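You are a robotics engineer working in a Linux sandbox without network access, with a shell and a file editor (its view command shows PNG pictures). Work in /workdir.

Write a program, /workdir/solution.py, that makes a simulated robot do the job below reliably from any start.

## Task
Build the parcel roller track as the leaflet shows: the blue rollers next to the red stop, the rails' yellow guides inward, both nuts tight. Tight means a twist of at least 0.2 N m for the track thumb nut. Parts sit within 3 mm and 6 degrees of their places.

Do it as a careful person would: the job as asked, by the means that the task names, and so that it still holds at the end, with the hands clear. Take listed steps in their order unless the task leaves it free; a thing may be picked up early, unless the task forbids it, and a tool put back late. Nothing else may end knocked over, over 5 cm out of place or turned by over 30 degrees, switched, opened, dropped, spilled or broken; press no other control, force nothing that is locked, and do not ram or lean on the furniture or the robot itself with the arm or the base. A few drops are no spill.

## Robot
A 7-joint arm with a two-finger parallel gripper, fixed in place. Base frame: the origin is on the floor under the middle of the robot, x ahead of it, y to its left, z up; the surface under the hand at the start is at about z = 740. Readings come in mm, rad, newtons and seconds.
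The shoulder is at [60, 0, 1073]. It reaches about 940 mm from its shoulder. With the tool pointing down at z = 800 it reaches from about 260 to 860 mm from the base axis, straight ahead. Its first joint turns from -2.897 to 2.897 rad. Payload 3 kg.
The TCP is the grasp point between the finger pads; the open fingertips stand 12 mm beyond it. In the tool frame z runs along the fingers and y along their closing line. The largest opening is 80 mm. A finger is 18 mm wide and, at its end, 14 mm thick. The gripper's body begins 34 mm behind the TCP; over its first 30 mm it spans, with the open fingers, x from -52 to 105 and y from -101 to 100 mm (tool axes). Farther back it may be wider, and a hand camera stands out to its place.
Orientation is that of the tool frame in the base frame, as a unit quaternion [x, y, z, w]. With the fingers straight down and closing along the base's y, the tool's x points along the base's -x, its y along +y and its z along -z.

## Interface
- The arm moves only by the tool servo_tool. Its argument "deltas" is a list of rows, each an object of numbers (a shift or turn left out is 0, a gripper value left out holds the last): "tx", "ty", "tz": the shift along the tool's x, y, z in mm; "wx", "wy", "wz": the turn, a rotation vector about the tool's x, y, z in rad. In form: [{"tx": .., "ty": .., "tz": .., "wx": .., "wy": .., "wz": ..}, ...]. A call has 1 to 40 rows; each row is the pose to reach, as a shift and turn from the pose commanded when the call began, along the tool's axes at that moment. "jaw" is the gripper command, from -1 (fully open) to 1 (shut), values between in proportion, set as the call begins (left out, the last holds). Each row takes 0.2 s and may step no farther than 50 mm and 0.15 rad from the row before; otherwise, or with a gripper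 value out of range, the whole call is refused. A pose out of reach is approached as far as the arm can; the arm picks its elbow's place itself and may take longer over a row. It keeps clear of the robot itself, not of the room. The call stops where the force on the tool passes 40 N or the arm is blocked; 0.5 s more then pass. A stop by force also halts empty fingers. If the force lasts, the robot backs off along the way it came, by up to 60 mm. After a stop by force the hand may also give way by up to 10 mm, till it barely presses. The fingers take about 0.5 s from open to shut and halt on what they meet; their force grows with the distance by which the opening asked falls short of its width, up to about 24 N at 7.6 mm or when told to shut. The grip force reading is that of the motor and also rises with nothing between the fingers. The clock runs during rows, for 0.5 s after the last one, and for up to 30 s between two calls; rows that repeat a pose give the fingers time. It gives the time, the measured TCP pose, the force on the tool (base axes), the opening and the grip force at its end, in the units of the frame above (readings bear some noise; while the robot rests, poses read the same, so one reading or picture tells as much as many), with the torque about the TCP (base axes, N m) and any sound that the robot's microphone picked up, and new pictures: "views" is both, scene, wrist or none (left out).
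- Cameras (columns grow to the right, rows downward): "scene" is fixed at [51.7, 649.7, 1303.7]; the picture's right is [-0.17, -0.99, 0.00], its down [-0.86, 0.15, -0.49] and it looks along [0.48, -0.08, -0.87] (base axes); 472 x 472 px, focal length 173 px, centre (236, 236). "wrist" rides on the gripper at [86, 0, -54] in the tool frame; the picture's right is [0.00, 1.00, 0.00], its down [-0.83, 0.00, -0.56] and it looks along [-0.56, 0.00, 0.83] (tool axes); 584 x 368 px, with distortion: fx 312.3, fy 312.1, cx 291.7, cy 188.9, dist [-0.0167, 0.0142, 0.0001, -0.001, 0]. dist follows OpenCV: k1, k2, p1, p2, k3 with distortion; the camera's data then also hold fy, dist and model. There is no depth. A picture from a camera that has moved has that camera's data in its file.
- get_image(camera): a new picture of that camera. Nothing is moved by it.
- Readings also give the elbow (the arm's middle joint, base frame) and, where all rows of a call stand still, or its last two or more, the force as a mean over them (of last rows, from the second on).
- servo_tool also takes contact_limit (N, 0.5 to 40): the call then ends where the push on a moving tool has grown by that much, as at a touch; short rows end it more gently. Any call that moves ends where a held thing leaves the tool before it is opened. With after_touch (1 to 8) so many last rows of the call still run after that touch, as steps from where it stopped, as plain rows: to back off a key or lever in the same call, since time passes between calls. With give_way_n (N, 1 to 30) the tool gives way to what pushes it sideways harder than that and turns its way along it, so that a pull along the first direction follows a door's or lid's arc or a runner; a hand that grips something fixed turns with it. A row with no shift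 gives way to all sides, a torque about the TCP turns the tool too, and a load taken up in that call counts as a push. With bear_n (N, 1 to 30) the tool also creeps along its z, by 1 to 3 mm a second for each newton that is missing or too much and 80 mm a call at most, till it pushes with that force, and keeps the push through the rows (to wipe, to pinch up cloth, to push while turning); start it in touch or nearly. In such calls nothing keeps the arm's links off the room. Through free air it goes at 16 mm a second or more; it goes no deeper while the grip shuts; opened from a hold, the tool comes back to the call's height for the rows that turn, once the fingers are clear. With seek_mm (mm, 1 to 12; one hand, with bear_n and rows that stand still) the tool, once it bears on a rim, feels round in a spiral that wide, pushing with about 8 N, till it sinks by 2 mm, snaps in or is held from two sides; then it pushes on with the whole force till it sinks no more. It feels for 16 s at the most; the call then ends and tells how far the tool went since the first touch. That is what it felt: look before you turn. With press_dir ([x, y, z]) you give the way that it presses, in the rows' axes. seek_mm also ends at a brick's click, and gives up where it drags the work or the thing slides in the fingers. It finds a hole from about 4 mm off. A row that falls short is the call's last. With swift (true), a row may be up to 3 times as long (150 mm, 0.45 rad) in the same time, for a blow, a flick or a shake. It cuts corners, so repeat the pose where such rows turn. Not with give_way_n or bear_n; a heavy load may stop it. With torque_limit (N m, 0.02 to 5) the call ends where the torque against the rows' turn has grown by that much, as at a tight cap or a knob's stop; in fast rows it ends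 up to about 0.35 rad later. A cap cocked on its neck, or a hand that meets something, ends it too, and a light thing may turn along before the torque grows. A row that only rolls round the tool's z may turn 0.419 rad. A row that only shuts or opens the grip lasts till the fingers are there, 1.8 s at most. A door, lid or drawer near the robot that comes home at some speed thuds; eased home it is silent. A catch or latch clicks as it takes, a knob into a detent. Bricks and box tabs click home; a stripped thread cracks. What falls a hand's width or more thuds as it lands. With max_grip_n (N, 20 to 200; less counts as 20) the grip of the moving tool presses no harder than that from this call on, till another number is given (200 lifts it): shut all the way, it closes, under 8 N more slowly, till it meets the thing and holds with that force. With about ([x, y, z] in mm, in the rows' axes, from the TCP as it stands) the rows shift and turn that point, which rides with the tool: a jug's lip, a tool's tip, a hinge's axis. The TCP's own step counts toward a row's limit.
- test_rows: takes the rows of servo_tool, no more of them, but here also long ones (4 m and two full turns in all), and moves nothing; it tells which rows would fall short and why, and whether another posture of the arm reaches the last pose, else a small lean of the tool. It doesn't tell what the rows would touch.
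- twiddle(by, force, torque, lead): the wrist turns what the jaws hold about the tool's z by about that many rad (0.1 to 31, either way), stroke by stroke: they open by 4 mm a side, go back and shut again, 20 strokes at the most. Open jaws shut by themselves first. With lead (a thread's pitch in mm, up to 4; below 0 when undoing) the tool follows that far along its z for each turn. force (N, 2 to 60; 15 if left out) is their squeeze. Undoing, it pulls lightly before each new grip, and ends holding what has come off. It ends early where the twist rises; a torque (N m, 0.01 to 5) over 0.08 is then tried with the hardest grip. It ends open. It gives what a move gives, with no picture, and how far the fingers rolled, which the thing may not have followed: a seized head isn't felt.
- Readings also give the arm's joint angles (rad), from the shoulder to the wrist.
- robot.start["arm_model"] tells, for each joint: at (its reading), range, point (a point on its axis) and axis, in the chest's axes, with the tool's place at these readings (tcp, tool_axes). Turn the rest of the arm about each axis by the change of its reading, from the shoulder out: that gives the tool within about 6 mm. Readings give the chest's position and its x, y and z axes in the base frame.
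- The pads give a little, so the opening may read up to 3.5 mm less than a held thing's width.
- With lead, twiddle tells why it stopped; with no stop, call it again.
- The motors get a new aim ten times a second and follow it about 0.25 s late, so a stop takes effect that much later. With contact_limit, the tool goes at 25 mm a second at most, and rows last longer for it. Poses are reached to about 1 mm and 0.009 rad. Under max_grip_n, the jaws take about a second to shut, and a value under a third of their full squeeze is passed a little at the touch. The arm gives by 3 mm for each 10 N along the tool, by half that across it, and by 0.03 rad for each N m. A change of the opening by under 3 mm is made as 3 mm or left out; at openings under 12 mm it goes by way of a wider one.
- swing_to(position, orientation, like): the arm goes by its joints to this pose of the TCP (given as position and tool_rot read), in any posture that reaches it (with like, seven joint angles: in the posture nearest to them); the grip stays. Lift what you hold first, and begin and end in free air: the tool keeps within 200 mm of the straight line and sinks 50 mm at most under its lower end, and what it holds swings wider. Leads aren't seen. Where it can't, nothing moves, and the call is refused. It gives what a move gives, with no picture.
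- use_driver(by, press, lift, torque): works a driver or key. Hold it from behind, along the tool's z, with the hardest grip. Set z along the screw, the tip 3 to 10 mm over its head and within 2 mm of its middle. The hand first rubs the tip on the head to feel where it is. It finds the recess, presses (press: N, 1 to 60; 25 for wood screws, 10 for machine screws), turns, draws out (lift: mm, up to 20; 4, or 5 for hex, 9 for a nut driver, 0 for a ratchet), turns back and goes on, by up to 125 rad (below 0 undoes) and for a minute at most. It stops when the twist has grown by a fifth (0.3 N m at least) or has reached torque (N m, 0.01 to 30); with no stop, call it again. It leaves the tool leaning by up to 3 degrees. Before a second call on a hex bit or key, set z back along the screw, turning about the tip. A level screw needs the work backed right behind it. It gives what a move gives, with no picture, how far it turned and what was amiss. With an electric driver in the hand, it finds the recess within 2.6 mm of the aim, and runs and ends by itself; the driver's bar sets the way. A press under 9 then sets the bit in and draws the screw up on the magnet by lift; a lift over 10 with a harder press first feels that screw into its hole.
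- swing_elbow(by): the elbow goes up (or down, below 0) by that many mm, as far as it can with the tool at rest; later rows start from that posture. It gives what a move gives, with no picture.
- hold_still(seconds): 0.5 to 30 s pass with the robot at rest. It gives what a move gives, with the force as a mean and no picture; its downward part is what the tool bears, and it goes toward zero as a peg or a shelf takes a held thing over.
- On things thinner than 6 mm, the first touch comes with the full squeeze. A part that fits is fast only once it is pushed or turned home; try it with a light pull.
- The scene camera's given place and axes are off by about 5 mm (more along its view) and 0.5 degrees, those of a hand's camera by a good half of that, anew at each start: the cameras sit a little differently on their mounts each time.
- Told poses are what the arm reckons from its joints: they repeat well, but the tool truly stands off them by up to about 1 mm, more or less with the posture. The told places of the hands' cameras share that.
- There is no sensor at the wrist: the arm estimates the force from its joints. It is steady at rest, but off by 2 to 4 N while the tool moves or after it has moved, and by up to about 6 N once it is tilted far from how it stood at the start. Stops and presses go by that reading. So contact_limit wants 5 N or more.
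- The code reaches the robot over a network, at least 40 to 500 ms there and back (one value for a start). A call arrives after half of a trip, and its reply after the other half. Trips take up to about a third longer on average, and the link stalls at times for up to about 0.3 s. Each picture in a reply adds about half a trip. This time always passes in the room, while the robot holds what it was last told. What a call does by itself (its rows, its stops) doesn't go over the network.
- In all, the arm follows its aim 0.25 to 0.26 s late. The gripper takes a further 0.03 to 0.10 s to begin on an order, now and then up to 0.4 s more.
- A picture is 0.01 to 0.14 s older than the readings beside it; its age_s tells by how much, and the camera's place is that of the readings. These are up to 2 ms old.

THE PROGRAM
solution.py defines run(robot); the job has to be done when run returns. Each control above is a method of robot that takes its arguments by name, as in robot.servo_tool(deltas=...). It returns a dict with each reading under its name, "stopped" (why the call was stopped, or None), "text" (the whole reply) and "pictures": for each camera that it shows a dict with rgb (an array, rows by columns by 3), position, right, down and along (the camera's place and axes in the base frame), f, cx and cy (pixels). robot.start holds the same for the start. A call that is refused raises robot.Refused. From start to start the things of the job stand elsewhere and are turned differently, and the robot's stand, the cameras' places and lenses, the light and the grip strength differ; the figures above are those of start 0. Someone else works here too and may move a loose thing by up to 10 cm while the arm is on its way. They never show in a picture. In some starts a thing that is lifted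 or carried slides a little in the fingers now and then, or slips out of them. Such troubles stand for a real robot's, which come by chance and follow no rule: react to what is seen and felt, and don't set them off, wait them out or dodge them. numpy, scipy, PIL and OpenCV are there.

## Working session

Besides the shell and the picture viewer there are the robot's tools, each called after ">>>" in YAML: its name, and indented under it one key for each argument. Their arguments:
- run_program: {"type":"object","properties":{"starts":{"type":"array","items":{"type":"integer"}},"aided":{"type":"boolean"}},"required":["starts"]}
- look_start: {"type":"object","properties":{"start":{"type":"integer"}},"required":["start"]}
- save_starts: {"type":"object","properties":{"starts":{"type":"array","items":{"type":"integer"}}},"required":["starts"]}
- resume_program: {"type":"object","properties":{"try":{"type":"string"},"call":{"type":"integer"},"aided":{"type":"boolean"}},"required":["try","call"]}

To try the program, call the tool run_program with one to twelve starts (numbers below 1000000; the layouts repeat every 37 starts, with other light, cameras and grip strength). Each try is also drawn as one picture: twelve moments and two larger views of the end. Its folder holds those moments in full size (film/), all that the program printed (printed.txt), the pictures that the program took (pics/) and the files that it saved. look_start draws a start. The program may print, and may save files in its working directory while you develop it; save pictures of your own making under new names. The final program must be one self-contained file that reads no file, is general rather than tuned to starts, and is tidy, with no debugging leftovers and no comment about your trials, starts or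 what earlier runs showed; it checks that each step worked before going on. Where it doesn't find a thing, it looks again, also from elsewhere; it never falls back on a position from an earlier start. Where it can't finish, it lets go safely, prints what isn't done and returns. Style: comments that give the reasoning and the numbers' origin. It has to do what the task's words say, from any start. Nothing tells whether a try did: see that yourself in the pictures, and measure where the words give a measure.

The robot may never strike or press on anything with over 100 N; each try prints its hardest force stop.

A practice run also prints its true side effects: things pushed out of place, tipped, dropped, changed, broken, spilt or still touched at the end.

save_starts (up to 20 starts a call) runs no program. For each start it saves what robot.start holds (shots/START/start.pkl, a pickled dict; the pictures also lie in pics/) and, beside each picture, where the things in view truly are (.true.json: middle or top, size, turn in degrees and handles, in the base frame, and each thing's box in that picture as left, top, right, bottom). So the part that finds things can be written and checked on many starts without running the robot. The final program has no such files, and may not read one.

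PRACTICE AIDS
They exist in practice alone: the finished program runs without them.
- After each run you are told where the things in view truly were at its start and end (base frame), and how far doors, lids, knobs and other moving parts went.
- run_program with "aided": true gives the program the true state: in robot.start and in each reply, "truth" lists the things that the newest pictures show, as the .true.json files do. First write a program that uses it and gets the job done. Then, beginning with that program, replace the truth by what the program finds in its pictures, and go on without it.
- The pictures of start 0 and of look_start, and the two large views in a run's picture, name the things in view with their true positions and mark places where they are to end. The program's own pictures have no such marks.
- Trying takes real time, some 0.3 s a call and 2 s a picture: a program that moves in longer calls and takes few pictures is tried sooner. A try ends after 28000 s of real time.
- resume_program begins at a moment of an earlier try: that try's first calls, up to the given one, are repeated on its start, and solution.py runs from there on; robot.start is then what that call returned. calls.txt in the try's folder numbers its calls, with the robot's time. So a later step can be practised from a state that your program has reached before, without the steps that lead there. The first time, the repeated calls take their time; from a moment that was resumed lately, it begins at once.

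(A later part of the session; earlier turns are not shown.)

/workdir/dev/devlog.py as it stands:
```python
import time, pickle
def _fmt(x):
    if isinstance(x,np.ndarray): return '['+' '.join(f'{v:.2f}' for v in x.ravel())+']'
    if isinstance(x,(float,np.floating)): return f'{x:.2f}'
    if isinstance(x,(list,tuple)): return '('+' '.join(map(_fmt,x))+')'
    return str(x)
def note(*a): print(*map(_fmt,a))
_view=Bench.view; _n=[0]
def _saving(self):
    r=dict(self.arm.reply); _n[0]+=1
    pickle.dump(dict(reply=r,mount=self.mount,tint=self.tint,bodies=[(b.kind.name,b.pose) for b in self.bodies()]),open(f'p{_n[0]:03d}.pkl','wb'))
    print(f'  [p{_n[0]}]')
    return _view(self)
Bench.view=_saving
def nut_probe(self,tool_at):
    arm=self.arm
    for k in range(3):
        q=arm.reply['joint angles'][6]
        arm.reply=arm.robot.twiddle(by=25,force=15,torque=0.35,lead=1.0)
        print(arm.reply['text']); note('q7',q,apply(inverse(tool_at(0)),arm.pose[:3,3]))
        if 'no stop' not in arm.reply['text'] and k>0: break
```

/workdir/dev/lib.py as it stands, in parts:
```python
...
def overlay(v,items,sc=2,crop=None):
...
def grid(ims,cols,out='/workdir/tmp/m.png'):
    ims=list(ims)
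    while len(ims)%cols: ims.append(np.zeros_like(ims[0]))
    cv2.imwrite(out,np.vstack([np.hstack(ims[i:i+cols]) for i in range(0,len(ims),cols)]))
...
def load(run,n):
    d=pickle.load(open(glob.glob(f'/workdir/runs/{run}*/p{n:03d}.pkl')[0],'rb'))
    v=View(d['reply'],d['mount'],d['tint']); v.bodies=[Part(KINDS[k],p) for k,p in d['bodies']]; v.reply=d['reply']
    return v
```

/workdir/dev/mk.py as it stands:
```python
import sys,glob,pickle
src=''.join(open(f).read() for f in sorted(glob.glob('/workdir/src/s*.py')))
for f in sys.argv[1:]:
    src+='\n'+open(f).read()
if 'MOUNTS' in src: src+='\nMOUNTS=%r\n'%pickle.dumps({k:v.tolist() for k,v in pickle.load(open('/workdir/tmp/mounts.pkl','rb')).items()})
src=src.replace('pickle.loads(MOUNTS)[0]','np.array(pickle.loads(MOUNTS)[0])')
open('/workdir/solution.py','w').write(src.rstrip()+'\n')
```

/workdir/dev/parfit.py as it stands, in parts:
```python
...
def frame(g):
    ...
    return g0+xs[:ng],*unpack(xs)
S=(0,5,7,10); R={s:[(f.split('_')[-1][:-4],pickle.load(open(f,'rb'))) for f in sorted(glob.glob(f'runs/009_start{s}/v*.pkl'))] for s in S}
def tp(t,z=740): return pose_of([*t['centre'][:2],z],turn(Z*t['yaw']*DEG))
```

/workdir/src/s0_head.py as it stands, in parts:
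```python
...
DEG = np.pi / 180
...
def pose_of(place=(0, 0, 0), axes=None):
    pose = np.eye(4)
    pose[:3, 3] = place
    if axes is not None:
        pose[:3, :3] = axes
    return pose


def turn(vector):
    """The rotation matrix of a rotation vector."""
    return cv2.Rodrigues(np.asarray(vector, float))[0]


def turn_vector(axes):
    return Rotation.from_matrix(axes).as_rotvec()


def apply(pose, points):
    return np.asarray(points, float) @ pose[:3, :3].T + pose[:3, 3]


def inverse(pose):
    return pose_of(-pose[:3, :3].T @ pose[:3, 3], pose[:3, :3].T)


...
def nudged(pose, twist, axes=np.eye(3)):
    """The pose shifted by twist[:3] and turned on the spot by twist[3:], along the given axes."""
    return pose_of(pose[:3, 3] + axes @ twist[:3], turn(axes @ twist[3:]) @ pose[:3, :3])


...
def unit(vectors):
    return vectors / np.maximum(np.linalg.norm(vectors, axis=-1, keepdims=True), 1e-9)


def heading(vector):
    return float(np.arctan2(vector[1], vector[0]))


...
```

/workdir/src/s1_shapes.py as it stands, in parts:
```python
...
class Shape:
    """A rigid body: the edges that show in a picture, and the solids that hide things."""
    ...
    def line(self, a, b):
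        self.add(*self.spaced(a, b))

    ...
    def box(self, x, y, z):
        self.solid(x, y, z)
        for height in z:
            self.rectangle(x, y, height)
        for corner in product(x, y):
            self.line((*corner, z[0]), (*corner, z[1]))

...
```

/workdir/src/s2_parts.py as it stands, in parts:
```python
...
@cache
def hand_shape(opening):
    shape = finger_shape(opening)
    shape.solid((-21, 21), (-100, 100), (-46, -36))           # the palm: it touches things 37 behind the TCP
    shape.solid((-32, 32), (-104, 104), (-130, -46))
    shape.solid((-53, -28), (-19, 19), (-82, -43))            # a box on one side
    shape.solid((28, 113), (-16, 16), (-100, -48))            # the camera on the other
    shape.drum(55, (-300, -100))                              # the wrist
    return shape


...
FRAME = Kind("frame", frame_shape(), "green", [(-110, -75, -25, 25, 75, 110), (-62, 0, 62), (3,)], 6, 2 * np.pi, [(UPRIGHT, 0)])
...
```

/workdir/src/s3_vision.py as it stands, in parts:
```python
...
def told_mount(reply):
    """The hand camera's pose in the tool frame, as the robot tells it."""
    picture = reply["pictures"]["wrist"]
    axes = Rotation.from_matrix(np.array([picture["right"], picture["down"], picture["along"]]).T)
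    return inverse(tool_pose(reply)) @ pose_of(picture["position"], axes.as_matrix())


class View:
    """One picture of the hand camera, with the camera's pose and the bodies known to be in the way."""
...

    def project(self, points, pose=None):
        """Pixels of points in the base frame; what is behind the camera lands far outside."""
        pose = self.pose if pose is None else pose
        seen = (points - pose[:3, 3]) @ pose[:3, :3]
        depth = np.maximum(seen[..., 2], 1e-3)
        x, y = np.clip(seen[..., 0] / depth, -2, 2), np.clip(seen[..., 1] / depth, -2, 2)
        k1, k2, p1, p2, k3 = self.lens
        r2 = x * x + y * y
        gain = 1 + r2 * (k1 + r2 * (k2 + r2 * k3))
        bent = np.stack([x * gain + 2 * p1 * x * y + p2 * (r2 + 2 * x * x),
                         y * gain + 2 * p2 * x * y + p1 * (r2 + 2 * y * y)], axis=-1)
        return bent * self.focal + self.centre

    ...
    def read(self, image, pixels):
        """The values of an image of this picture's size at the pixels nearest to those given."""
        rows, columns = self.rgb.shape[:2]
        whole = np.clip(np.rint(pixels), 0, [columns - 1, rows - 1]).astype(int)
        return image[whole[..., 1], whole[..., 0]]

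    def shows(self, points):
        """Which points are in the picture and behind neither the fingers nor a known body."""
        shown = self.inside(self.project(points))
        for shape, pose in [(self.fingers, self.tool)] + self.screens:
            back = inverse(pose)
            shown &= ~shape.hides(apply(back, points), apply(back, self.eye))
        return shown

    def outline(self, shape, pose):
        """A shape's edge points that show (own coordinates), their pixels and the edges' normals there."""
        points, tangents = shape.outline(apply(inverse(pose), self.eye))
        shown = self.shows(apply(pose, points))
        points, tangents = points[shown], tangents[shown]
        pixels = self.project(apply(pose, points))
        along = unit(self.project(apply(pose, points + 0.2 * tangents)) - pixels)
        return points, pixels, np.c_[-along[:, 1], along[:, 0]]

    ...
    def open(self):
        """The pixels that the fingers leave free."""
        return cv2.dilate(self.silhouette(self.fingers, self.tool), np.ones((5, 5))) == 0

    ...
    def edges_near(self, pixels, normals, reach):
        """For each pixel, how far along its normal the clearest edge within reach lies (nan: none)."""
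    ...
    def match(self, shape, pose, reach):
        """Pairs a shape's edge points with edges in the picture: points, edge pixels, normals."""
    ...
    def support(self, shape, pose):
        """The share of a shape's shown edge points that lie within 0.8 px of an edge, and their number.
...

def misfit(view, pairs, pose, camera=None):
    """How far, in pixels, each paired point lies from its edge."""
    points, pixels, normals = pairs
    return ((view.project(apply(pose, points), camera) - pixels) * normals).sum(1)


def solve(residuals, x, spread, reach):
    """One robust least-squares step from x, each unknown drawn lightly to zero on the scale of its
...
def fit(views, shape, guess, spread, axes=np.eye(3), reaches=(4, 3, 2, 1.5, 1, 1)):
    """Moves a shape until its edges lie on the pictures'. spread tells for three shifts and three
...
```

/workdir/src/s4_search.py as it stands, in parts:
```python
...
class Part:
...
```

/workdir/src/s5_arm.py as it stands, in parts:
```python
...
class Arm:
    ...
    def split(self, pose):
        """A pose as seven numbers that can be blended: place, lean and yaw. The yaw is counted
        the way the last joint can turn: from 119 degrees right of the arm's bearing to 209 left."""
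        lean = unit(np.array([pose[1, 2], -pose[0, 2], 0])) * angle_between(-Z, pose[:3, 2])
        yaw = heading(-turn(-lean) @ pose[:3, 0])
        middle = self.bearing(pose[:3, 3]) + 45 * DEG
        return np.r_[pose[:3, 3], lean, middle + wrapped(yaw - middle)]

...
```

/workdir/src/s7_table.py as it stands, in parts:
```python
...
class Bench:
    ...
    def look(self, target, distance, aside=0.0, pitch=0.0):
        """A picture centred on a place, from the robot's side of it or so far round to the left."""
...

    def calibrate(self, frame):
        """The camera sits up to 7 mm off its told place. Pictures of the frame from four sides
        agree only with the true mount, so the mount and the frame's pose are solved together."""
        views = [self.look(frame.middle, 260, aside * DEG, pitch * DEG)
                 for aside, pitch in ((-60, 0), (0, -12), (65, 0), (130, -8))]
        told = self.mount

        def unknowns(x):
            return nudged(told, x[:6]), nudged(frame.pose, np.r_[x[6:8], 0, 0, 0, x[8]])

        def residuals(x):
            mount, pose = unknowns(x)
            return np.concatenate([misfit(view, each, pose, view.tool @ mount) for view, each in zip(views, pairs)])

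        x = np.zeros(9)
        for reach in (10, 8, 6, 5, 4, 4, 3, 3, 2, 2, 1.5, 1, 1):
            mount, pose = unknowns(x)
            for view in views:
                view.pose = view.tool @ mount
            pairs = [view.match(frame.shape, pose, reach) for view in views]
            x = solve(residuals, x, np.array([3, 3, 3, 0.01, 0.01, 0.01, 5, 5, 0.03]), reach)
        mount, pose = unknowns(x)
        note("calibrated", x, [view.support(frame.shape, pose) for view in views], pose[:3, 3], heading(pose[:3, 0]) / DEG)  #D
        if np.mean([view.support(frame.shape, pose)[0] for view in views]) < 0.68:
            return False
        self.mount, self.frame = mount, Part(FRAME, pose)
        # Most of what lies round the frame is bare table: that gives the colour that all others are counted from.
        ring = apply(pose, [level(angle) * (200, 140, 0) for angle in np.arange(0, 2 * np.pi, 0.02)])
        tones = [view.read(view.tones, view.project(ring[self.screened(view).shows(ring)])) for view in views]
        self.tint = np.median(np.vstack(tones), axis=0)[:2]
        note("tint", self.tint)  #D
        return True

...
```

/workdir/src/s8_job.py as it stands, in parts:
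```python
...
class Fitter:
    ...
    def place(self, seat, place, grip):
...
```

View /workdir/tmp/m.png

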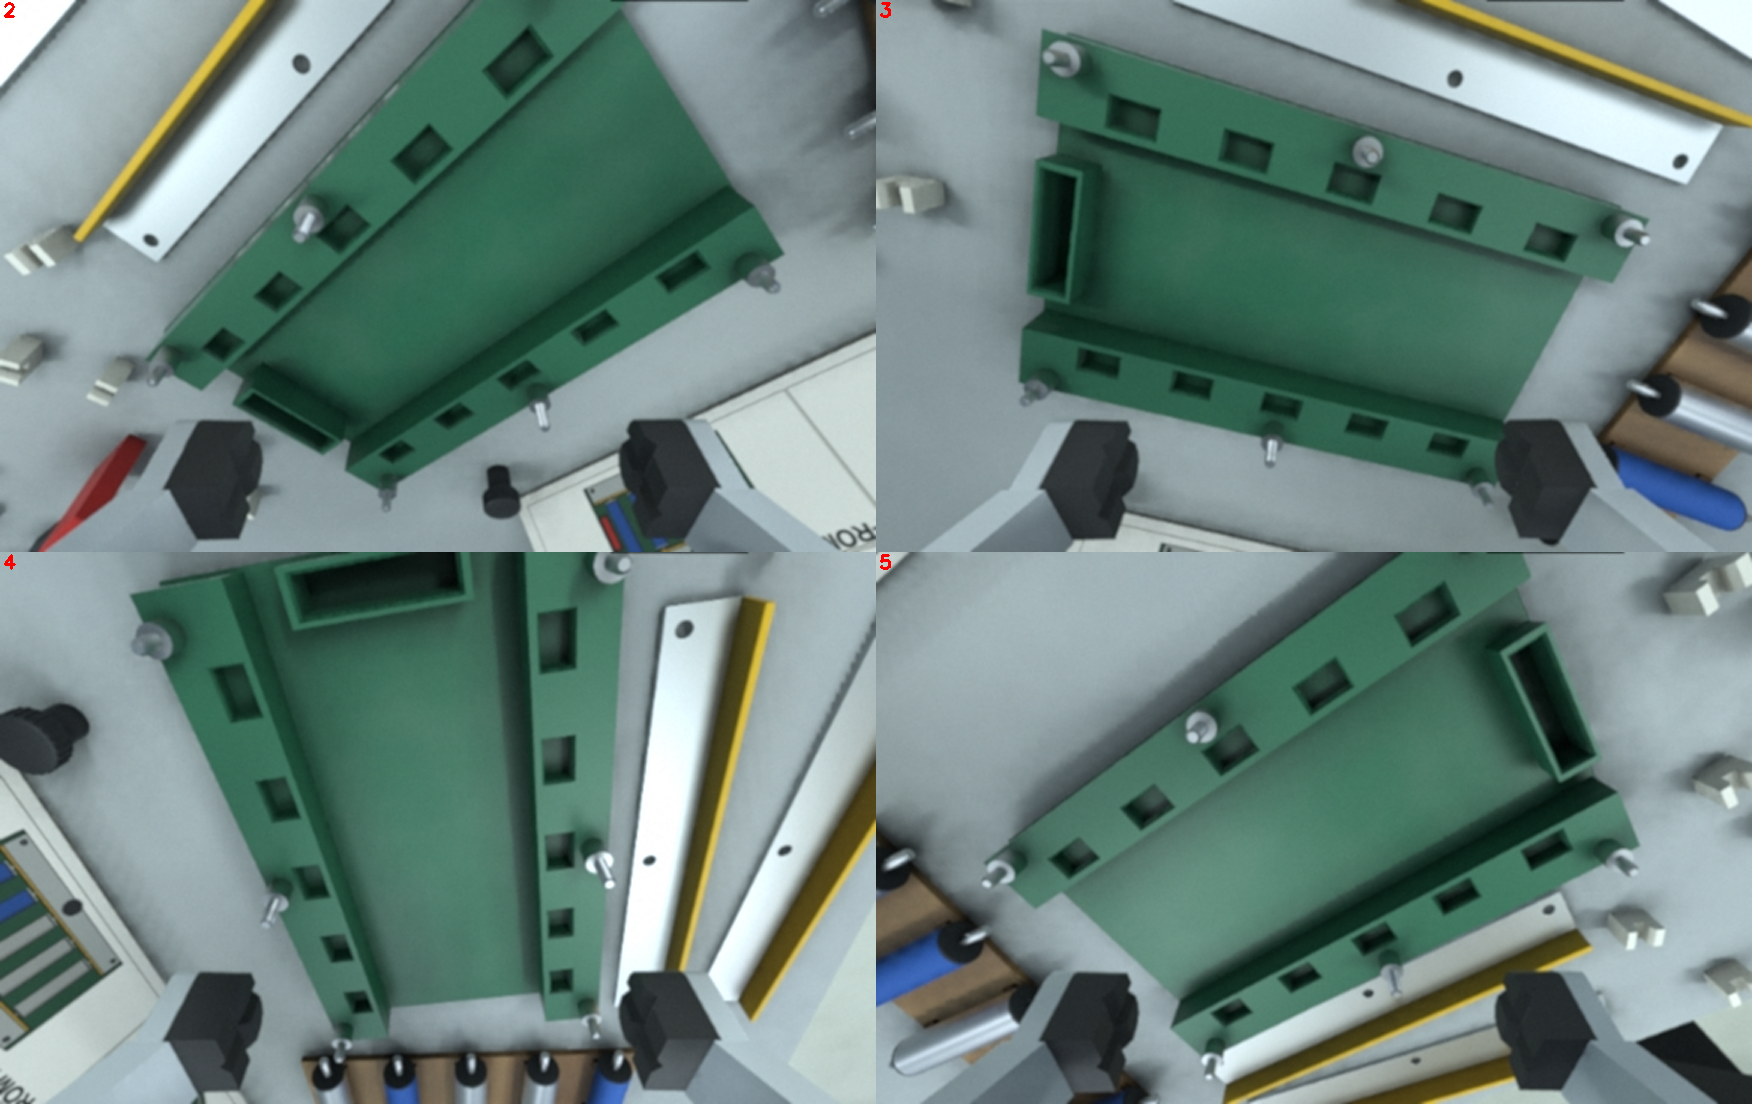

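```bash
cd /workdir; cat > tmp/t1.py <<'E'
exec(open('dev/lib.py').read())
np.set_printoptions(precision=2,suppress=True,linewidth=160)
M=pickle.load(open('tmp/mounts.pkl','rb'))[0]
F=pose_of((350.1,570.3,740),turn(Z*-43.19*DEG))
for n in (1,2,3,4,5):
    v=load('013',n); v.pose=v.tool@M
    print(n,v.reply['pictures']['wrist'].get('age_s'),v.support(FRAME.shape,F),end=' ')
    P=fit([v],FRAME.shape,F,(5,5,5,.03,.03,.03),reaches=(6,5,4,3,2,1.5,1,1))
    cam=F@inverse(P)@v.pose   # camera if the frame were at F
    d=inverse(v.pose)@cam
    print(v.support(FRAME.shape,P),P[:3,3]-F[:3,3],turn_vector(P[:3,:3]@F[:3,:3].T)/DEG,'cam',d[:3,3],turn_vector(d[:3,:3])/DEG, np.array(v.reply['joint angles']))
E
python tmp/t1.py; sed -n 1,14p runs/013_start0/calls.txt | cut -c1-200
```

```text
1 0.097 (0.7313401309046216, 472) (0.8004048609847539, 472) [ 0.29  1.33 -1.85] [ 0.05 -0.17 -0.06] cam [-1.54  1.36 -1.94] [0.14 0.12 0.03] [ 0.98 -0.37 -0.05  2.61 -0.03  0.76  0.02]
2 0.103 (0.7922695000290857, 455) (0.8143853366740982, 455) [-0.16  0.06  0.4 ] [0.01 0.04 0.06] cam [ 0.12 -0.27  0.42] [-0.04 -0.04  0.04] [ 1.12  0.39  0.07  1.99 -0.04  0.76  1.16]
3 0.109 (0.7586105387738074, 471) (0.769789546268861, 471) [-0.26 -0.17 -0.09] [0.   0.06 0.12] cam [0.31 0.17 0.02] [-0.03 -0.1   0.09] [ 0.9   0.49  0.22  1.78 -0.11  1.09  0.07]
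4 0.091 (0.858349417507546, 498) (0.837602215898781, 497) [-0.03 -0.17  0.11] [-0.08 -0.01  0.  ] cam [ 0.01 -0.27  0.16] [-0.07 -0.03 -0.02] [ 0.65  0.43  0.38  1.96 -0.23  0.79 -1.07]
5 0.107 (0.6400713536401734, 462) (0.780760507508599, 462) [0.57 0.53 0.3 ] [ 0.13 -0.16 -0.03] cam [-0.05 -0.35  0.55] [-0.18  0.09  0.01] [ 0.63  0.54  0.49  1.83 -0.5   0.79 -1.97]
1 2.4 s servo_tool
2 7.3 s servo_tool
3 9.9 s servo_tool
4 12.8 s servo_tool
5 15.6 s servo_tool
6 20.5 s servo_tool
7 24.3 s servo_tool
8 28.1 s servo_tool
9 33.1 s servo_tool
10 40.4 s servo_tool
11 44.4 s servo_tool
12 49.6 s servo_tool
13 54.0 s servo_tool
14 58.6 s servo_tool
```

```bash
cd /workdir; sed -n 1,25p dev/parfit.py; cat > tmp/t2.py <<'E'
exec(open('dev/lib.py').read())
M=pickle.load(open('tmp/mounts.pkl','rb'))
ims=[]
sh=Shape(1.0)
for s in (-1,1): sh.box((-9,9),(s*40,s*54),(-6,12))
for s in (0,5,7,10):
    f=sorted(glob.glob(f'runs/009_start{s}/*.pkl'))
    print(f[:3])
    r=pickle.load(open(f'shots/{s}/start.pkl','rb')) if os.path.exists(f'shots/{s}/start.pkl') else None
    v=View(r,M[s]); v.fingers=Shape(1)
    im=overlay(v,[(sh,v.tool)],6)
    ims.append(np.hstack([im[260*6:368*6,90*6:200*6],im[260*6:368*6,390*6:500*6]]))
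grid(ims,2)
E
python tmp/t2.py
```

```text
exec(open('dev/lib.py').read())
def frame(g):
    L,Yo,Yi,py,pl,pw,sx,sl,sw,sz,il,iw,fz=g; s=Shape(5)
    for k in(-1,1):
        s.rectangle((-L,L),(k*Yi,k*Yo),28); s.solid((-L,L),(k*Yi,k*Yo),(0,28))
        for x in(-100,-50,0,50,100): s.rectangle((x-pl,x+pl),(k*py-pw,k*py+pw),28)
        for x in(-125,0,125): s.solid((x-6,x+6),(k*81-6,k*81+6),(28,58))
        s.line((-L,k*Yi,fz),(L,k*Yi,fz)); s.line((k*L,-Yi,fz),(k*L,Yi,fz))
    s.rectangle((sx-sl,sx+sl),(-sw,sw),sz); s.rectangle((sx-il,sx+il),(-iw,iw),sz); s.solid((sx-sl,sx+sl),(-sw,sw),(0,sz))
    return s
def block(g):
    L,W,H,a,b,c,d=g; s=Shape(1.6)
    pr=[(-L,0),(L,0),(L,H),(a,H),(b,c),(b,d),(-b,d),(-b,c),(-a,H),(-L,H)]
    for y in(-W,W): s.loop([(x,y,z) for x,z in pr])
    for x,z in pr: s.line((x,-W,z),(x,W,z))
    s.solid((-L,L),(-W,W),(0,d))
    for k in(-1,1): s.solid((k*b,k*L),(-W,W),(0,c)); s.solid((k*a,k*L),(-W,W),(0,H))
    return s
def stop(g):
    s=Shape(3); s.box((-g[0],g[0]),(-g[1],g[1]),(0,g[2])); return s
def nut(g):
    s=Shape(2); s.drum(g[0],(0,g[1])); s.drum(g[2],(g[1],g[3])); return s
def rail(g):
    L,y0,y1,y2,t,H,r,hx=g; s=Shape(4.1)
    s.rectangle((-L,L),(y1,y2),t); s.rectangle((-L,L),(y0,y1),H); s.solid((-L,L),(y0,y2),(0,t)); s.solid((-L,L),(y0,y1),(0,H)); s.line((-L,y0,0),(L,y0,0))
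['runs/009_start0/v00_frame.pkl', 'runs/009_start0/v01_frame.pkl', 'runs/009_start0/v02_frame.pkl']
['runs/009_start5/v00_frame.pkl', 'runs/009_start5/v01_frame.pkl', 'runs/009_start5/v02_frame.pkl']
['runs/009_start7/v00_frame.pkl', 'runs/009_start7/v01_frame.pkl', 'runs/009_start7/v02_frame.pkl']
['runs/009_start10/v00_frame.pkl', 'runs/009_start10/v01_frame.pkl', 'runs/009_start10/v02_frame.pkl']
```

View /workdir/tmp/m.png

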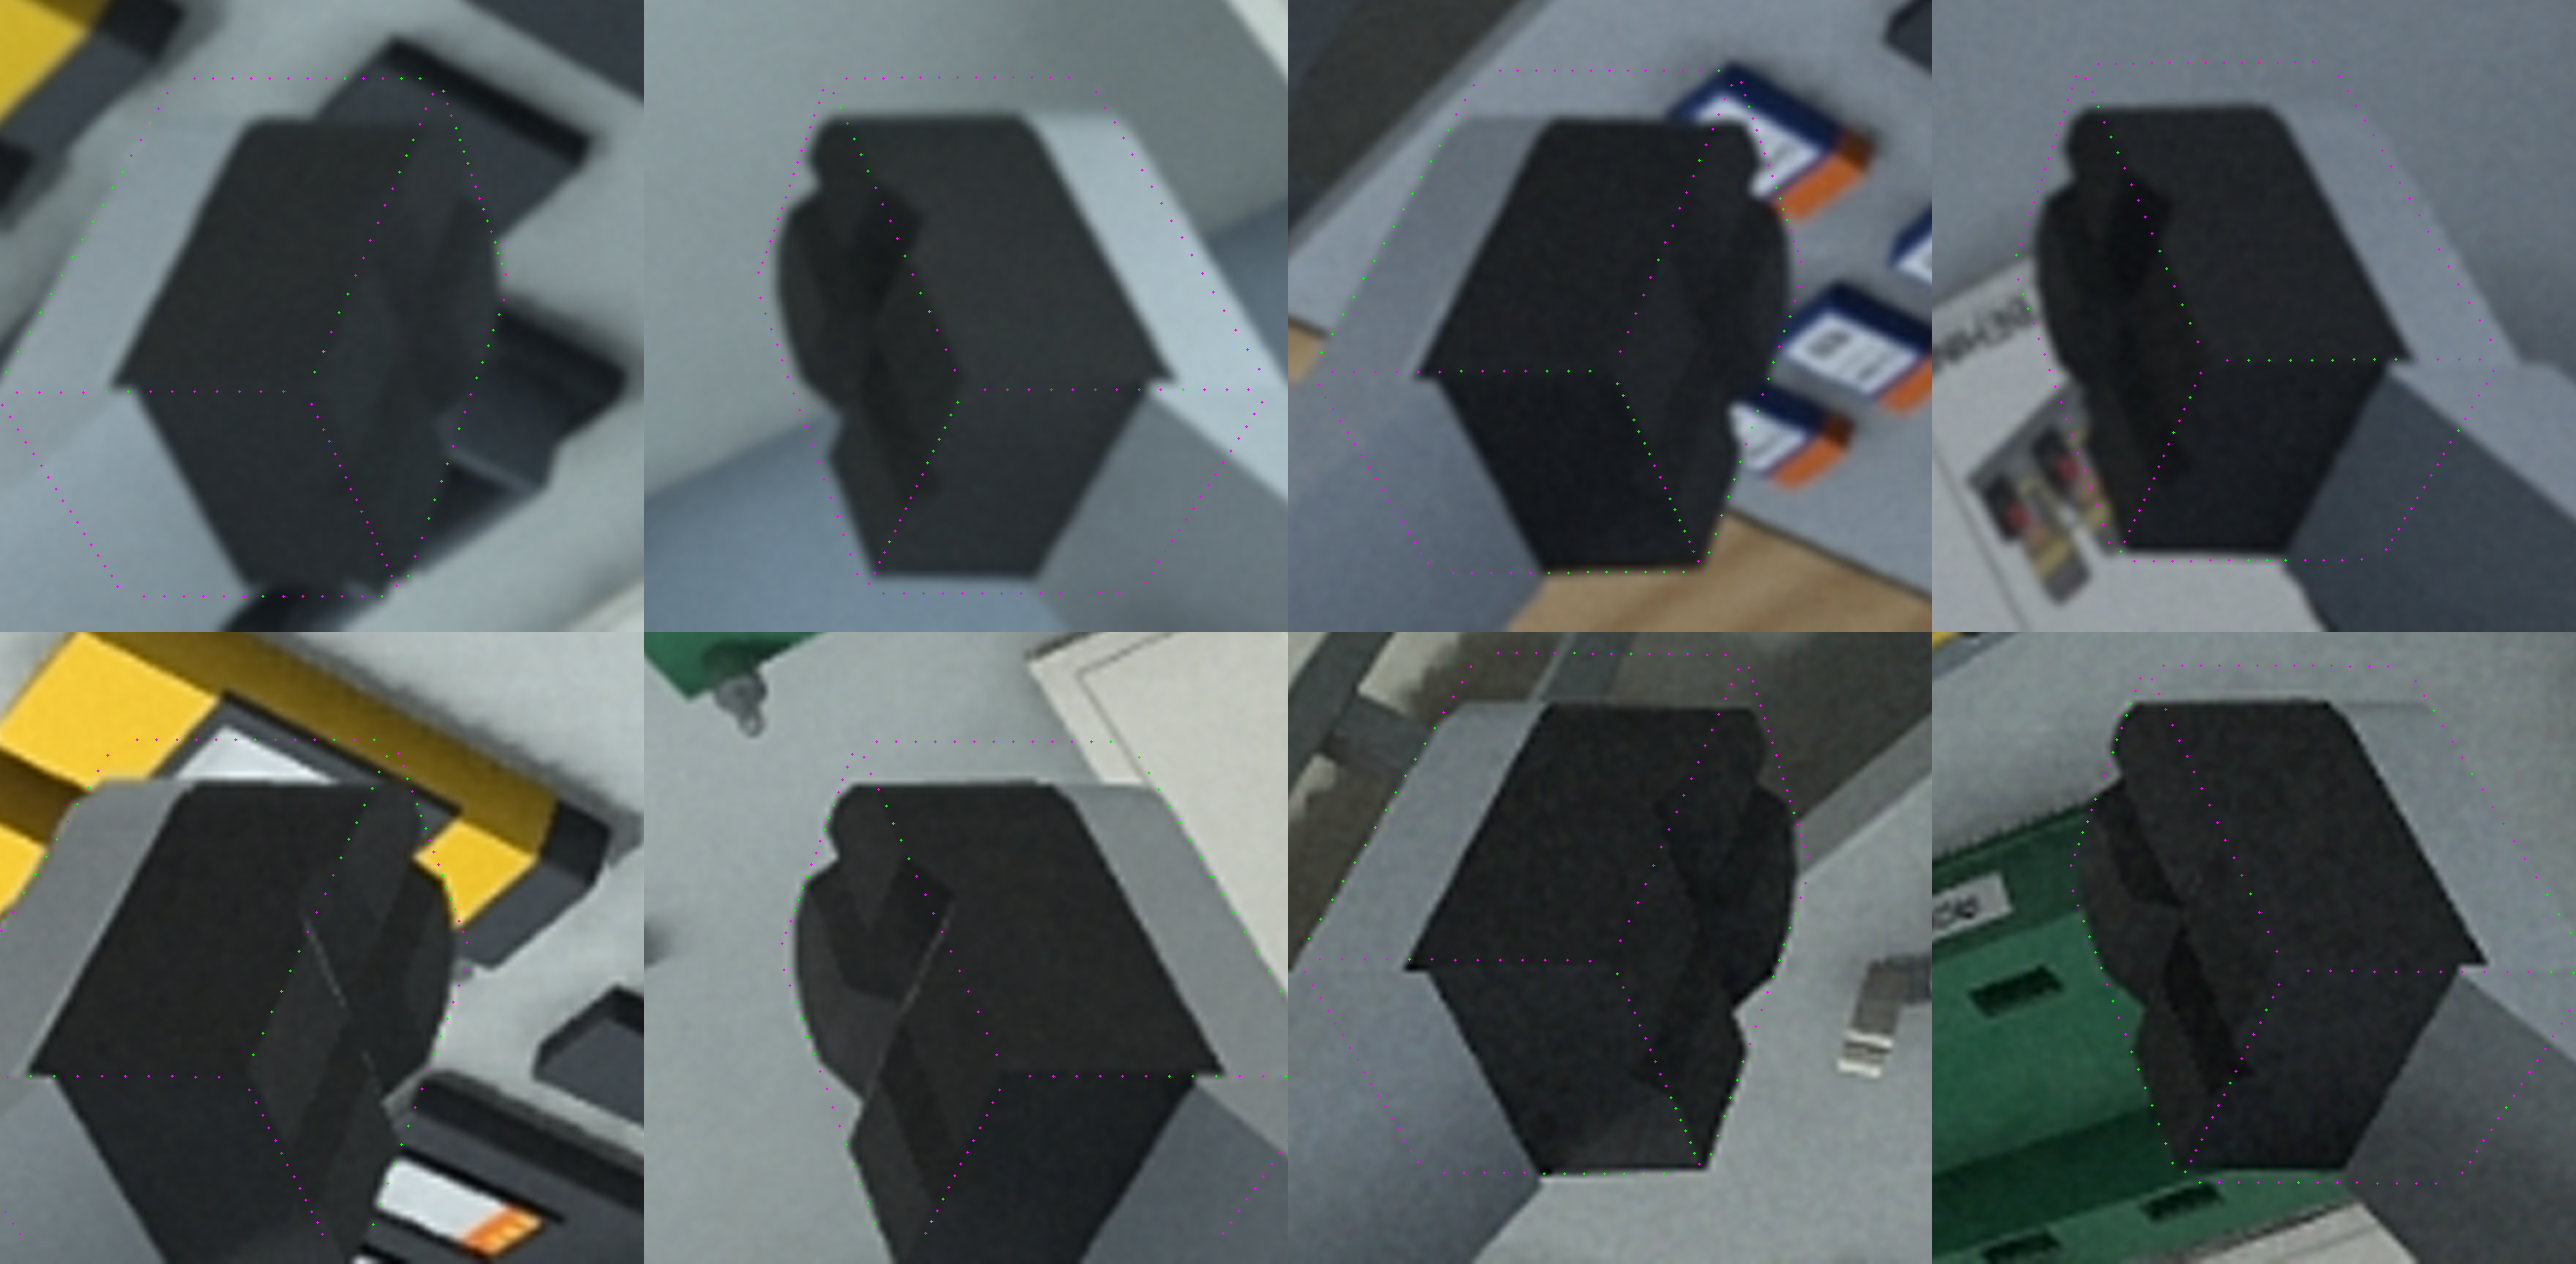

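```bash
cd /workdir; sed -n 26,45p dev/parfit.py; cat > tmp/t3.py <<'E'
exec(open('dev/lib.py').read())
np.set_printoptions(precision=2,suppress=True,linewidth=160)
M=pickle.load(open('tmp/mounts.pkl','rb'))
def pads(g,w):
    ya,yb,c,d=g; s=Shape(1.0)
    for k in (-1,1):
        s.line((9,k*(w/2+ya),-5),(9,k*(w/2+ya),7))
        s.line((7,k*(w/2+yb),-6),(-7,k*(w/2+yb),-6))
        s.line((9-c,k*(w/2+1),12-c),(9-c,k*(w/2+8),12-c))
        s.line((-9,k*(w/2+1),-6+d),(-9,k*(w/2+7),-6+d))
    return s
for s in (0,5,7,10):
    rs=[pickle.load(open(f,'rb')) for f in sorted(glob.glob(f'runs/009_start{s}/v*.pkl'))]
    rs=[r for r in rs if r['width']>79]
    vs=[View(r,M[s]) for r in rs]
    for v in vs: v.fingers=Shape(1)
    g=np.array([9,8,1.5,0.])
    for reach in (5,4,3,2,1.5,1):
        sh=pads(g,80); prs=[]
        for v in vs:
            P=apply(v.tool,sh.points); px=v.project(P); al=unit(v.project(apply(v.tool,sh.points+.2*sh.tangents))-px); n=np.c_[-al[:,1],al[:,0]]
            off=v.edges_near(px,n,reach); ok=np.isfinite(off); prs.append((ok,(px+np.nan_to_num(off)[:,None]*n),n))
        def res(g):
            pts=pads(g,80).points
            return np.concatenate([((v.project(apply(v.tool,pts))-q)*n).sum(1)[ok] for v,(ok,q,n) in zip(vs,prs)])
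        o=least_squares(res,g,loss='cauchy',f_scale=reach/2); g=o.x
    pts=pads(g,80).points; R=np.array([np.where(ok,((v.project(apply(v.tool,pts))-q)*n).sum(1),np.nan) for v,(ok,q,n) in zip(vs,prs)])
    print(s,len(vs),g,np.round([r['width'] for r in rs[:5]],2)); print(np.nanmedian(R,0)[::2]); print(np.nanstd(R,0).mean())
E
python tmp/t3.py
```

```text
    for x in(-hx,0,hx): s.circle(np.array([x,0,t]),r)
    return s
def roller(g):
    s=Shape(3); s.drum(g[0],(-g[1],g[1])); s.drum(g[2],(-g[3],g[3])); return s
def parfit(make,g0,groups,mounts=None,reaches=(5,3,2,1.5,1,1)):
    # groups: list of (views,pose,freemask)
    g0=np.array(g0,float); ng=len(g0); xs=np.zeros(ng+sum(sum(f) for _,_,f in groups)+(6*len(groups) if mounts else 0))
    def unpack(x):
        k=ng; P=[];M=[]
        for _,p,f in groups:
            t=np.zeros(6); t[np.array(f,bool)]=x[k:k+sum(f)]; k+=sum(f); t[3:]*=0.01; P.append(nudged(p,t))
            if mounts: t=x[k:k+6]*[1,1,1,.01,.01,.01]; k+=6; M.append(nudged(np.eye(4),t))
            else: M.append(None)
        return P,M
    for reach in reaches:
        g=g0+xs[:ng]; sh=make(g); P,M=unpack(xs); obs=[]
        for (vs,_,_),p,m in zip(groups,P,M):
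            o=[]
            for v in vs:
                if m is not None: v.pose=v.told@m
0 36 [9.04 7.77 1.44 0.69] [80.1 80.1 80.1 80.1 80.1]
[-0.07  0.09  0.   -0.13  0.06  0.04  0.13  0.05  0.03 -0.03 -0.    0.01  0.47  0.29  0.11 -0.03  0.17  0.34   nan  0.67   nan   nan  0.78   nan   nan  1.65
  1.62  1.63  1.61  1.6   0.25  0.31  0.38  0.22  0.13]
nan
5 36 [9.15 8.55 1.76 0.09] [80. 80. 80. 80. 80.]
[ 0.05  0.07  0.   -0.02 -0.1  -0.05  0.44  0.46  0.37  0.37  0.34  0.25  0.54  0.31  0.11  0.14  0.32  0.43  0.57  0.58   nan   nan   nan  0.72  0.87  0.7
  0.78  0.68  0.79  0.67  0.45  0.5   0.64  0.62  0.49]
nan
7 36 [9.37 8.15 1.46 2.49] [80. 80. 80. 80. 80.]
[-0.23 -0.23 -0.14 -0.13 -0.11 -0.14  0.31  0.1   0.07 -0.01  0.02  0.02  0.35  0.01 -0.23  0.11  0.39  1.06 -0.25 -0.13 -0.11 -0.11 -0.04  0.19  0.06  0.13
  0.14  0.1   0.05  0.01 -0.11 -0.03  0.07   nan   nan]
nan
10 24 [9.22 8.43 1.31 0.63] [80. 80. 80. 80. 80.]
[-0.24 -0.28 -0.15 -0.17 -0.17 -0.33 -0.1  -0.15  0.1  -0.01  0.07  0.01  0.95 -0.33  0.32  1.57 -0.16 -0.17 -0.26 -0.28 -0.17 -0.1  -0.08  0.03  0.11  0.23
  0.53 -1.56 -1.57 -1.54 -0.08  0.14  0.17 -0.01 -0.03]
nan/workdir/tmp/t3.py:28: RuntimeWarning: All-NaN slice encountered
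  print(s,len(vs),g,np.round([r['width'] for r in rs[:5]],2)); print(np.nanmedian(R,0)[::2]); print(np.nanstd(R,0).mean())
numpy/lib/_nanfunctions_impl.py:2015: RuntimeWarning: Degrees of freedom <= 0 for slice.
  var = nanvar(a, axis=axis, dtype=dtype, out=out, ddof=ddof,
```

```bash
cd /workdir; ls shots | wc -l; python - <<'E'
import json,glob,pickle,numpy as np
zs=set()
for d in sorted(glob.glob('shots/*'),key=lambda d:int(d.split('/')[1])):
    r=pickle.load(open(d+'/start.pkl','rb'))
    t=json.load(open(glob.glob(d+'/pics/*scene*.true.json')[0]))
    t=t if isinstance(t,list) else t.get('things',t)
    f=[x for x in t if x['name']=='track frame']
    print(d.split('/')[1],r['position'],r['chest position'],f and (f[0].get('centre'),f[0].get('yaw')),end=' | ')
    if int(d.split('/')[1])%2: print()
E
```

```text
37
0 [375.1, 415.7, 1031.0] [0.0, -0.0, 1073.0] ([350.0, 570.0, 769.0], -43.0) | 1 [469.0, 195.2, 1089.0] [-0.1, 0.1, 1073.0] ([355.0, 606.0, 769.0], -59.0) | 
2 [249.1, 364.2, 993.7] [-0.0, 0.1, 1072.9] ([384.0, 609.0, 769.0], -42.0) | 3 [229.8, 468.5, 1052.7] [-0.0, 0.1, 1073.2] ([348.0, 604.0, 769.0], -53.0) | 
4 [337.9, 446.0, 1056.8] [0.1, 0.0, 1073.1] ([313.0, 596.0, 769.0], -43.0) | 5 [402.2, 81.9, 1077.3] [0.0, 0.0, 1072.9] ([337.0, 590.0, 769.0], -43.0) | 
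6 [346.9, 439.4, 1048.6] [0.1, -0.0, 1072.8] ([350.0, 607.0, 769.0], -38.0) | 7 [238.5, 374.2, 1027.6] [0.2, -0.0, 1073.0] ([349.0, 575.0, 769.0], -48.0) | 
8 [400.4, 157.5, 1005.2] [-0.2, -0.0, 1072.9] ([373.0, 576.0, 769.0], -46.0) | 9 [-25.6, 483.7, 1055.1] [0.1, -0.1, 1073.0] ([355.0, 569.0, 769.0], -40.0) | 
10 [-63.5, 439.5, 995.6] [-0.1, 0.1, 1073.1] ([372.0, 603.0, 769.0], -57.0) | 11 [396.2, 395.6, 1034.1] [-0.2, 0.2, 1073.2] ([370.0, 595.0, 769.0], -56.0) | 
12 [49.6, 498.4, 1050.7] [0.0, -0.0, 1073.1] ([351.0, 597.0, 769.0], -35.0) | 13 [190.9, 502.7, 1045.8] [-0.1, -0.0, 1073.0] ([379.0, 612.0, 769.0], -42.0) | 
14 [446.0, 100.3, 1046.8] [-0.1, 0.0, 1073.0] ([342.0, 586.0, 769.0], -40.0) | 15 [101.8, 360.9, 1071.9] [-0.0, -0.1, 1073.0] ([339.0, 615.0, 769.0], -47.0) | 
16 [392.4, -212.9, 985.1] [0.0, -0.0, 1073.2] ([677.0, 177.0, 769.0], -76.0) | 17 [0.3, 389.5, 1087.9] [-0.1, 0.2, 1072.9] ([349.0, 577.0, 769.0], -37.0) | 
18 [509.2, 145.9, 988.9] [-0.0, -0.0, 1072.8] ([374.0, 603.0, 769.0], -47.0) | 19 [267.0, 488.8, 997.2] [0.3, 0.1, 1072.8] ([337.0, 617.0, 769.0], -42.0) | 
20 [-64.0, 405.3, 1013.6] [-0.1, 0.2, 1073.2] ([370.0, 595.0, 769.0], -49.0) | 21 [-9.2, 533.6, 994.7] [0.0, -0.0, 1073.1] ([351.0, 572.0, 769.0], -40.0) | 
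22 [171.4, 394.0, 1045.8] [-0.0, -0.1, 1072.9] ([365.0, 627.0, 769.0], -45.0) | 23 [393.4, 398.4, 1050.8] [-0.2, -0.0, 1073.0] ([358.0, 608.0, 769.0], -39.0) | 
24 [344.6, 400.9, 1048.2] [-0.0, 0.1, 1073.0] ([346.0, 577.0, 769.0], -49.0) | 25 [229.5, 412.0, 1051.1] [0.1, 0.0, 1073.1] ([343.0, 625.0, 769.0], -46.0) | 
26 [84.6, 416.9, 1015.3] [-0.0, 0.0, 1073.1] ([355.0, 565.0, 769.0], -48.0) | 27 [-1.2, 462.4, 1028.8] [-0.1, 0.0, 1073.0] ([377.0, 599.0, 769.0], -47.0) | 
28 [446.3, 190.3, 1035.4] [0.1, 0.0, 1073.1] ([367.0, 619.0, 769.0], -53.0) | 29 [380.9, -136.3, 1042.8] [-0.1, -0.1, 1073.0] ([701.0, 151.0, 769.0], -93.0) | 
30 [371.2, 367.4, 1073.3] [0.1, 0.1, 1073.0] ([362.0, 591.0, 769.0], -44.0) | 31 [359.6, 429.4, 1019.1] [-0.1, -0.1, 1072.8] ([386.0, 591.0, 769.0], -46.0) | 
32 [-20.8, 410.0, 1022.9] [-0.2, 0.1, 1073.1] ([333.0, 593.0, 769.0], -48.0) | 33 [351.1, 311.6, 1081.0] [-0.0, -0.1, 1072.8] ([327.0, 598.0, 769.0], -44.0) | 
34 [157.8, 364.2, 1075.6] [-0.1, 0.0, 1072.9] ([380.0, 616.0, 769.0], -44.0) | 35 [262.0, 312.4, 984.6] [-0.0, -0.1, 1073.1] ([697.0, 182.0, 769.0], -92.0) | 
36 [302.9, 470.6, 1089.1] [0.0, 0.1, 1073.0] ([383.0, 606.0, 769.0], -52.0) | 
```

```bash
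cd /workdir; python - <<'E'
import re
p='src/s2_parts.py'; s=open(p).read()
s=s.replace('''@cache
def hand_shape(opening):''','''def pad_shape():
    """The borders of the black pads on the fully open fingers, in the tool frame."""
    shape = Shape(0.5)
    for side in (-1, 1):
        shape.line((9, side * 49.2, -5), (9, side * 49.2, 7))
        shape.line((7, side * 48.2, -6), (-7, side * 48.2, -6))
        shape.line((7.5, side * 41, 10.5), (7.5, side * 48, 10.5))
    return shape


@cache
def hand_shape(opening):''')
open(p,'w').write(s)
p='src/s7_table.py'; s=open(p).read()
a=s.index('    def calibrate(self, frame):'); b=s.index('        # Most of what lies round')
s=s[:a]+'''    def calibrate(self, frame):
        """The camera sits up to 7 mm off its told place. Pictures of the frame from four sides agree
        only with the true mount, and the pads in them show where the TCP is; all is solved together."""
        views = [self.look(frame.middle, 260, aside * DEG, pitch * DEG)
                 for aside, pitch in ((-60, 0), (0, -12), (65, 0), (130, -8))]
        mount, pose = calibration(views, self.mount, frame.pose)
        poses = [pose, pose @ pose_of(axes=turn(Z * np.pi))]      # only the socket tells its ends apart
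        supports = [np.mean([view.support(frame.shape, each)[0] for view in views]) for each in poses]
        note("calibrated", mount[:3, 3], supports, pose[:3, 3], heading(pose[:3, 0]) / DEG)  #D
        if max(supports) < 0.6:
            return False
        pose = poses[np.argmax(supports)]
        self.mount, self.frame = mount, Part(FRAME, pose)
'''+s[b:]
open(p,'w').write(s)
p='src/s4_search.py'; s=open(p).read()
s=s.rstrip()+'''


def calibration(views, told, guess):
    """The camera's mount and the frame's pose that fit pictures taken with open fingers."""
    def unknowns(x):
        mount = nudged(told, x[:6])
        for view in views:
            view.pose = view.tool @ mount
        return mount, nudged(guess, np.r_[x[6:9], 0, 0, x[9]])

    def residuals(x):
        _, pose = unknowns(x)
        return np.concatenate([misfit(view, each, pose) for view, each in zip(views, on_frame)]
                              + [misfit(view, each, view.tool) for view, each in zip(views, on_pads)])

    x, pads = np.zeros(10), pad_shape()
    for reach in (10, 8, 6, 5, 4, 3, 3, 5, 4, 3, 2, 2, 1.5, 1, 1):
        _, pose = unknowns(x)
        on_frame = [view.match(FRAME.shape, pose, reach) for view in views]
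        on_pads = [view.match(pads, view.tool, reach) for view in views] if x.any() and reach < 6 else []
        x = solve(residuals, x, np.array([3, 3, 3, 0.01, 0.01, 0.01, 5, 5, 0.1, 0.03]), reach)
    return unknowns(x)


'''
open(p,'w').write(s)
p='src/s3_vision.py'; s=open(p).read()
s=s.replace('''        shown = self.shows(apply(pose, points))
        points, tangents = points[shown], tangents[shown]''','''        if pose is not self.tool:         # the pads are not behind the fingers
            shown = self.shows(apply(pose, points))
            points, tangents = points[shown], tangents[shown]''')
s=s.replace('''def misfit(view, pairs, pose, camera=None):''','''def misfit(view, pairs, pose):''').replace("view.project(apply(pose, points), camera)","view.project(apply(pose, points))")
s=s.replace('''    def project(self, points, pose=None):''','''    def project(self, points):''').replace('''        pose = self.pose if pose is None else pose
        seen = (points - pose[:3, 3]) @ pose[:3, :3]''','''        seen = (points - self.eye) @ self.pose[:3, :3]''')
open(p,'w').write(s)
E
cat > tmp/t4.py <<'E'
exec(open('dev/lib.py').read())
np.set_printoptions(precision=2,suppress=True,linewidth=160)
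M=pickle.load(open('tmp/mounts.pkl','rb'))
vs=[load('013',n) for n in (2,3,4,5)]
told=told_mount(vs[0].reply)
F=pose_of((349.2,567.5,740),turn(Z*-43.5*DEG))
m,f=calibration(vs,told,F)
print(m[:3,3],M[0][:3,3],told[:3,3],f[:3,3],heading(f[:3,0])/DEG,[v.support(FRAME.shape,f)[0] for v in vs],[v.support(pad_shape(),v.tool)[0] for v in vs], turn_vector(m[:3,:3]@M[0][:3,:3].T)/DEG,(m@inverse(M[0]))[:3,3])
for s in (0,5,7,10):
    rs=[pickle.load(open(f,'rb')) for f in sorted(glob.glob(f'runs/009_start{s}/v*frame.pkl'))]
    t=[t for r in rs for t in r['truth'] if t['name']=='track frame'][0]
    F=pose_of((t['centre'][0]+2,t['centre'][1]-2,740),turn(Z*t['yaw']*DEG))
    for sub in (rs,rs[::2],rs[1::2]):
        told=told_mount(sub[0]); vs=[View(r,told) for r in sub]
        m,f=calibration(vs,told,F)
        print(s,len(sub),m[:3,3],f[:3,3],round(heading(f[:3,0])/DEG,2),np.mean([v.support(FRAME.shape,f)[0] for v in vs]).round(2),np.mean([v.support(pad_shape(),v.tool)[0] for v in vs]).round(2), turn_vector(m[:3,:3]@M[s][:3,:3].T)/DEG,(m@inverse(M[s]))[:3,3])
E
python tmp/t4.py
```

```text
[ 85.26  -1.02 -53.36] [ 85.45  -0.69 -53.4 ] [ 86.04  -0.72 -53.25] [350.05 570.68 740.29] -43.23583866675111 [0.6435390436563443, 0.7305139859665636, 0.848327587248366, 0.7401924495304681] [0.9572404567257305, 0.946550570907163, 0.946550570907163, 0.9358606850885957] [-0.06 -0.1   0.05] [-0.28 -0.35 -0.11]
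0 8 [ 85.11  -1.21 -53.62] [350.1  570.36 740.02] -43.22 0.79 0.96 [-0.12  0.08 -0.02] [-0.26 -0.38 -0.1 ]
0 4 [ 85.11  -1.13 -53.65] [350.24 570.32 739.89] -43.27 0.77 0.98 [-0.1   0.1   0.02] [-0.25 -0.37 -0.11]
0 4 [ 85.13  -1.32 -53.58] [349.88 570.44 740.17] -43.13 0.8 0.93 [-0.14  0.06 -0.07] [-0.27 -0.39 -0.1 ]
5 8 [ 86.87  -0.5  -55.63] [336.85 589.62 739.57] -43.03 0.8 0.97 [-0.11  0.06  0.08] [-0.28 -0.27  0.46]
5 4 [ 86.87  -0.34 -55.64] [336.96 589.66 739.56] -43.12 0.79 0.98 [-0.09  0.05  0.16] [-0.29 -0.25  0.45]
5 4 [ 86.89  -0.6  -55.63] [336.76 589.61 739.54] -42.97 0.8 0.96 [-0.12  0.06  0.03] [-0.27 -0.28  0.47]
7 8 [ 82.59  -0.46 -49.83] [348.94 575.2  739.99] -48.43 0.81 0.99 [-0.    0.05 -0.03] [-0.19 -0.04 -0.02]
7 4 [ 82.53  -0.59 -49.94] [348.85 575.03 739.98] -48.4 0.8 0.99 [-0.03  0.13 -0.09] [-0.19 -0.06 -0.02]
7 4 [ 82.73  -0.48 -49.56] [348.92 575.6  740.17] -48.43 0.84 0.99 [-0.03 -0.13 -0.03] [-0.21 -0.04 -0.01]
10 8 [ 82.62  -1.26 -54.52] [371.63 603.38 739.97] -56.57 0.82 0.95 [-0.09  0.01  0.63] [ 0.05  0.21 -0.02]
10 4 [ 82.57  -1.35 -54.59] [371.64 603.26 739.89] -56.59 0.78 0.95 [-0.12  0.05  0.6 ] [ 0.04  0.19 -0.03]
10 4 [ 82.66  -1.24 -54.47] [371.63 603.43 740.03] -56.56 0.85 0.95 [-0.08 -0.02  0.63] [ 0.06  0.22 -0.02]
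```

```bash
cd /workdir; python dev/mk.py dev/devlog.py; python -c "import ast;ast.parse(open('solution.py').read())"
```

```text
(no output)
```

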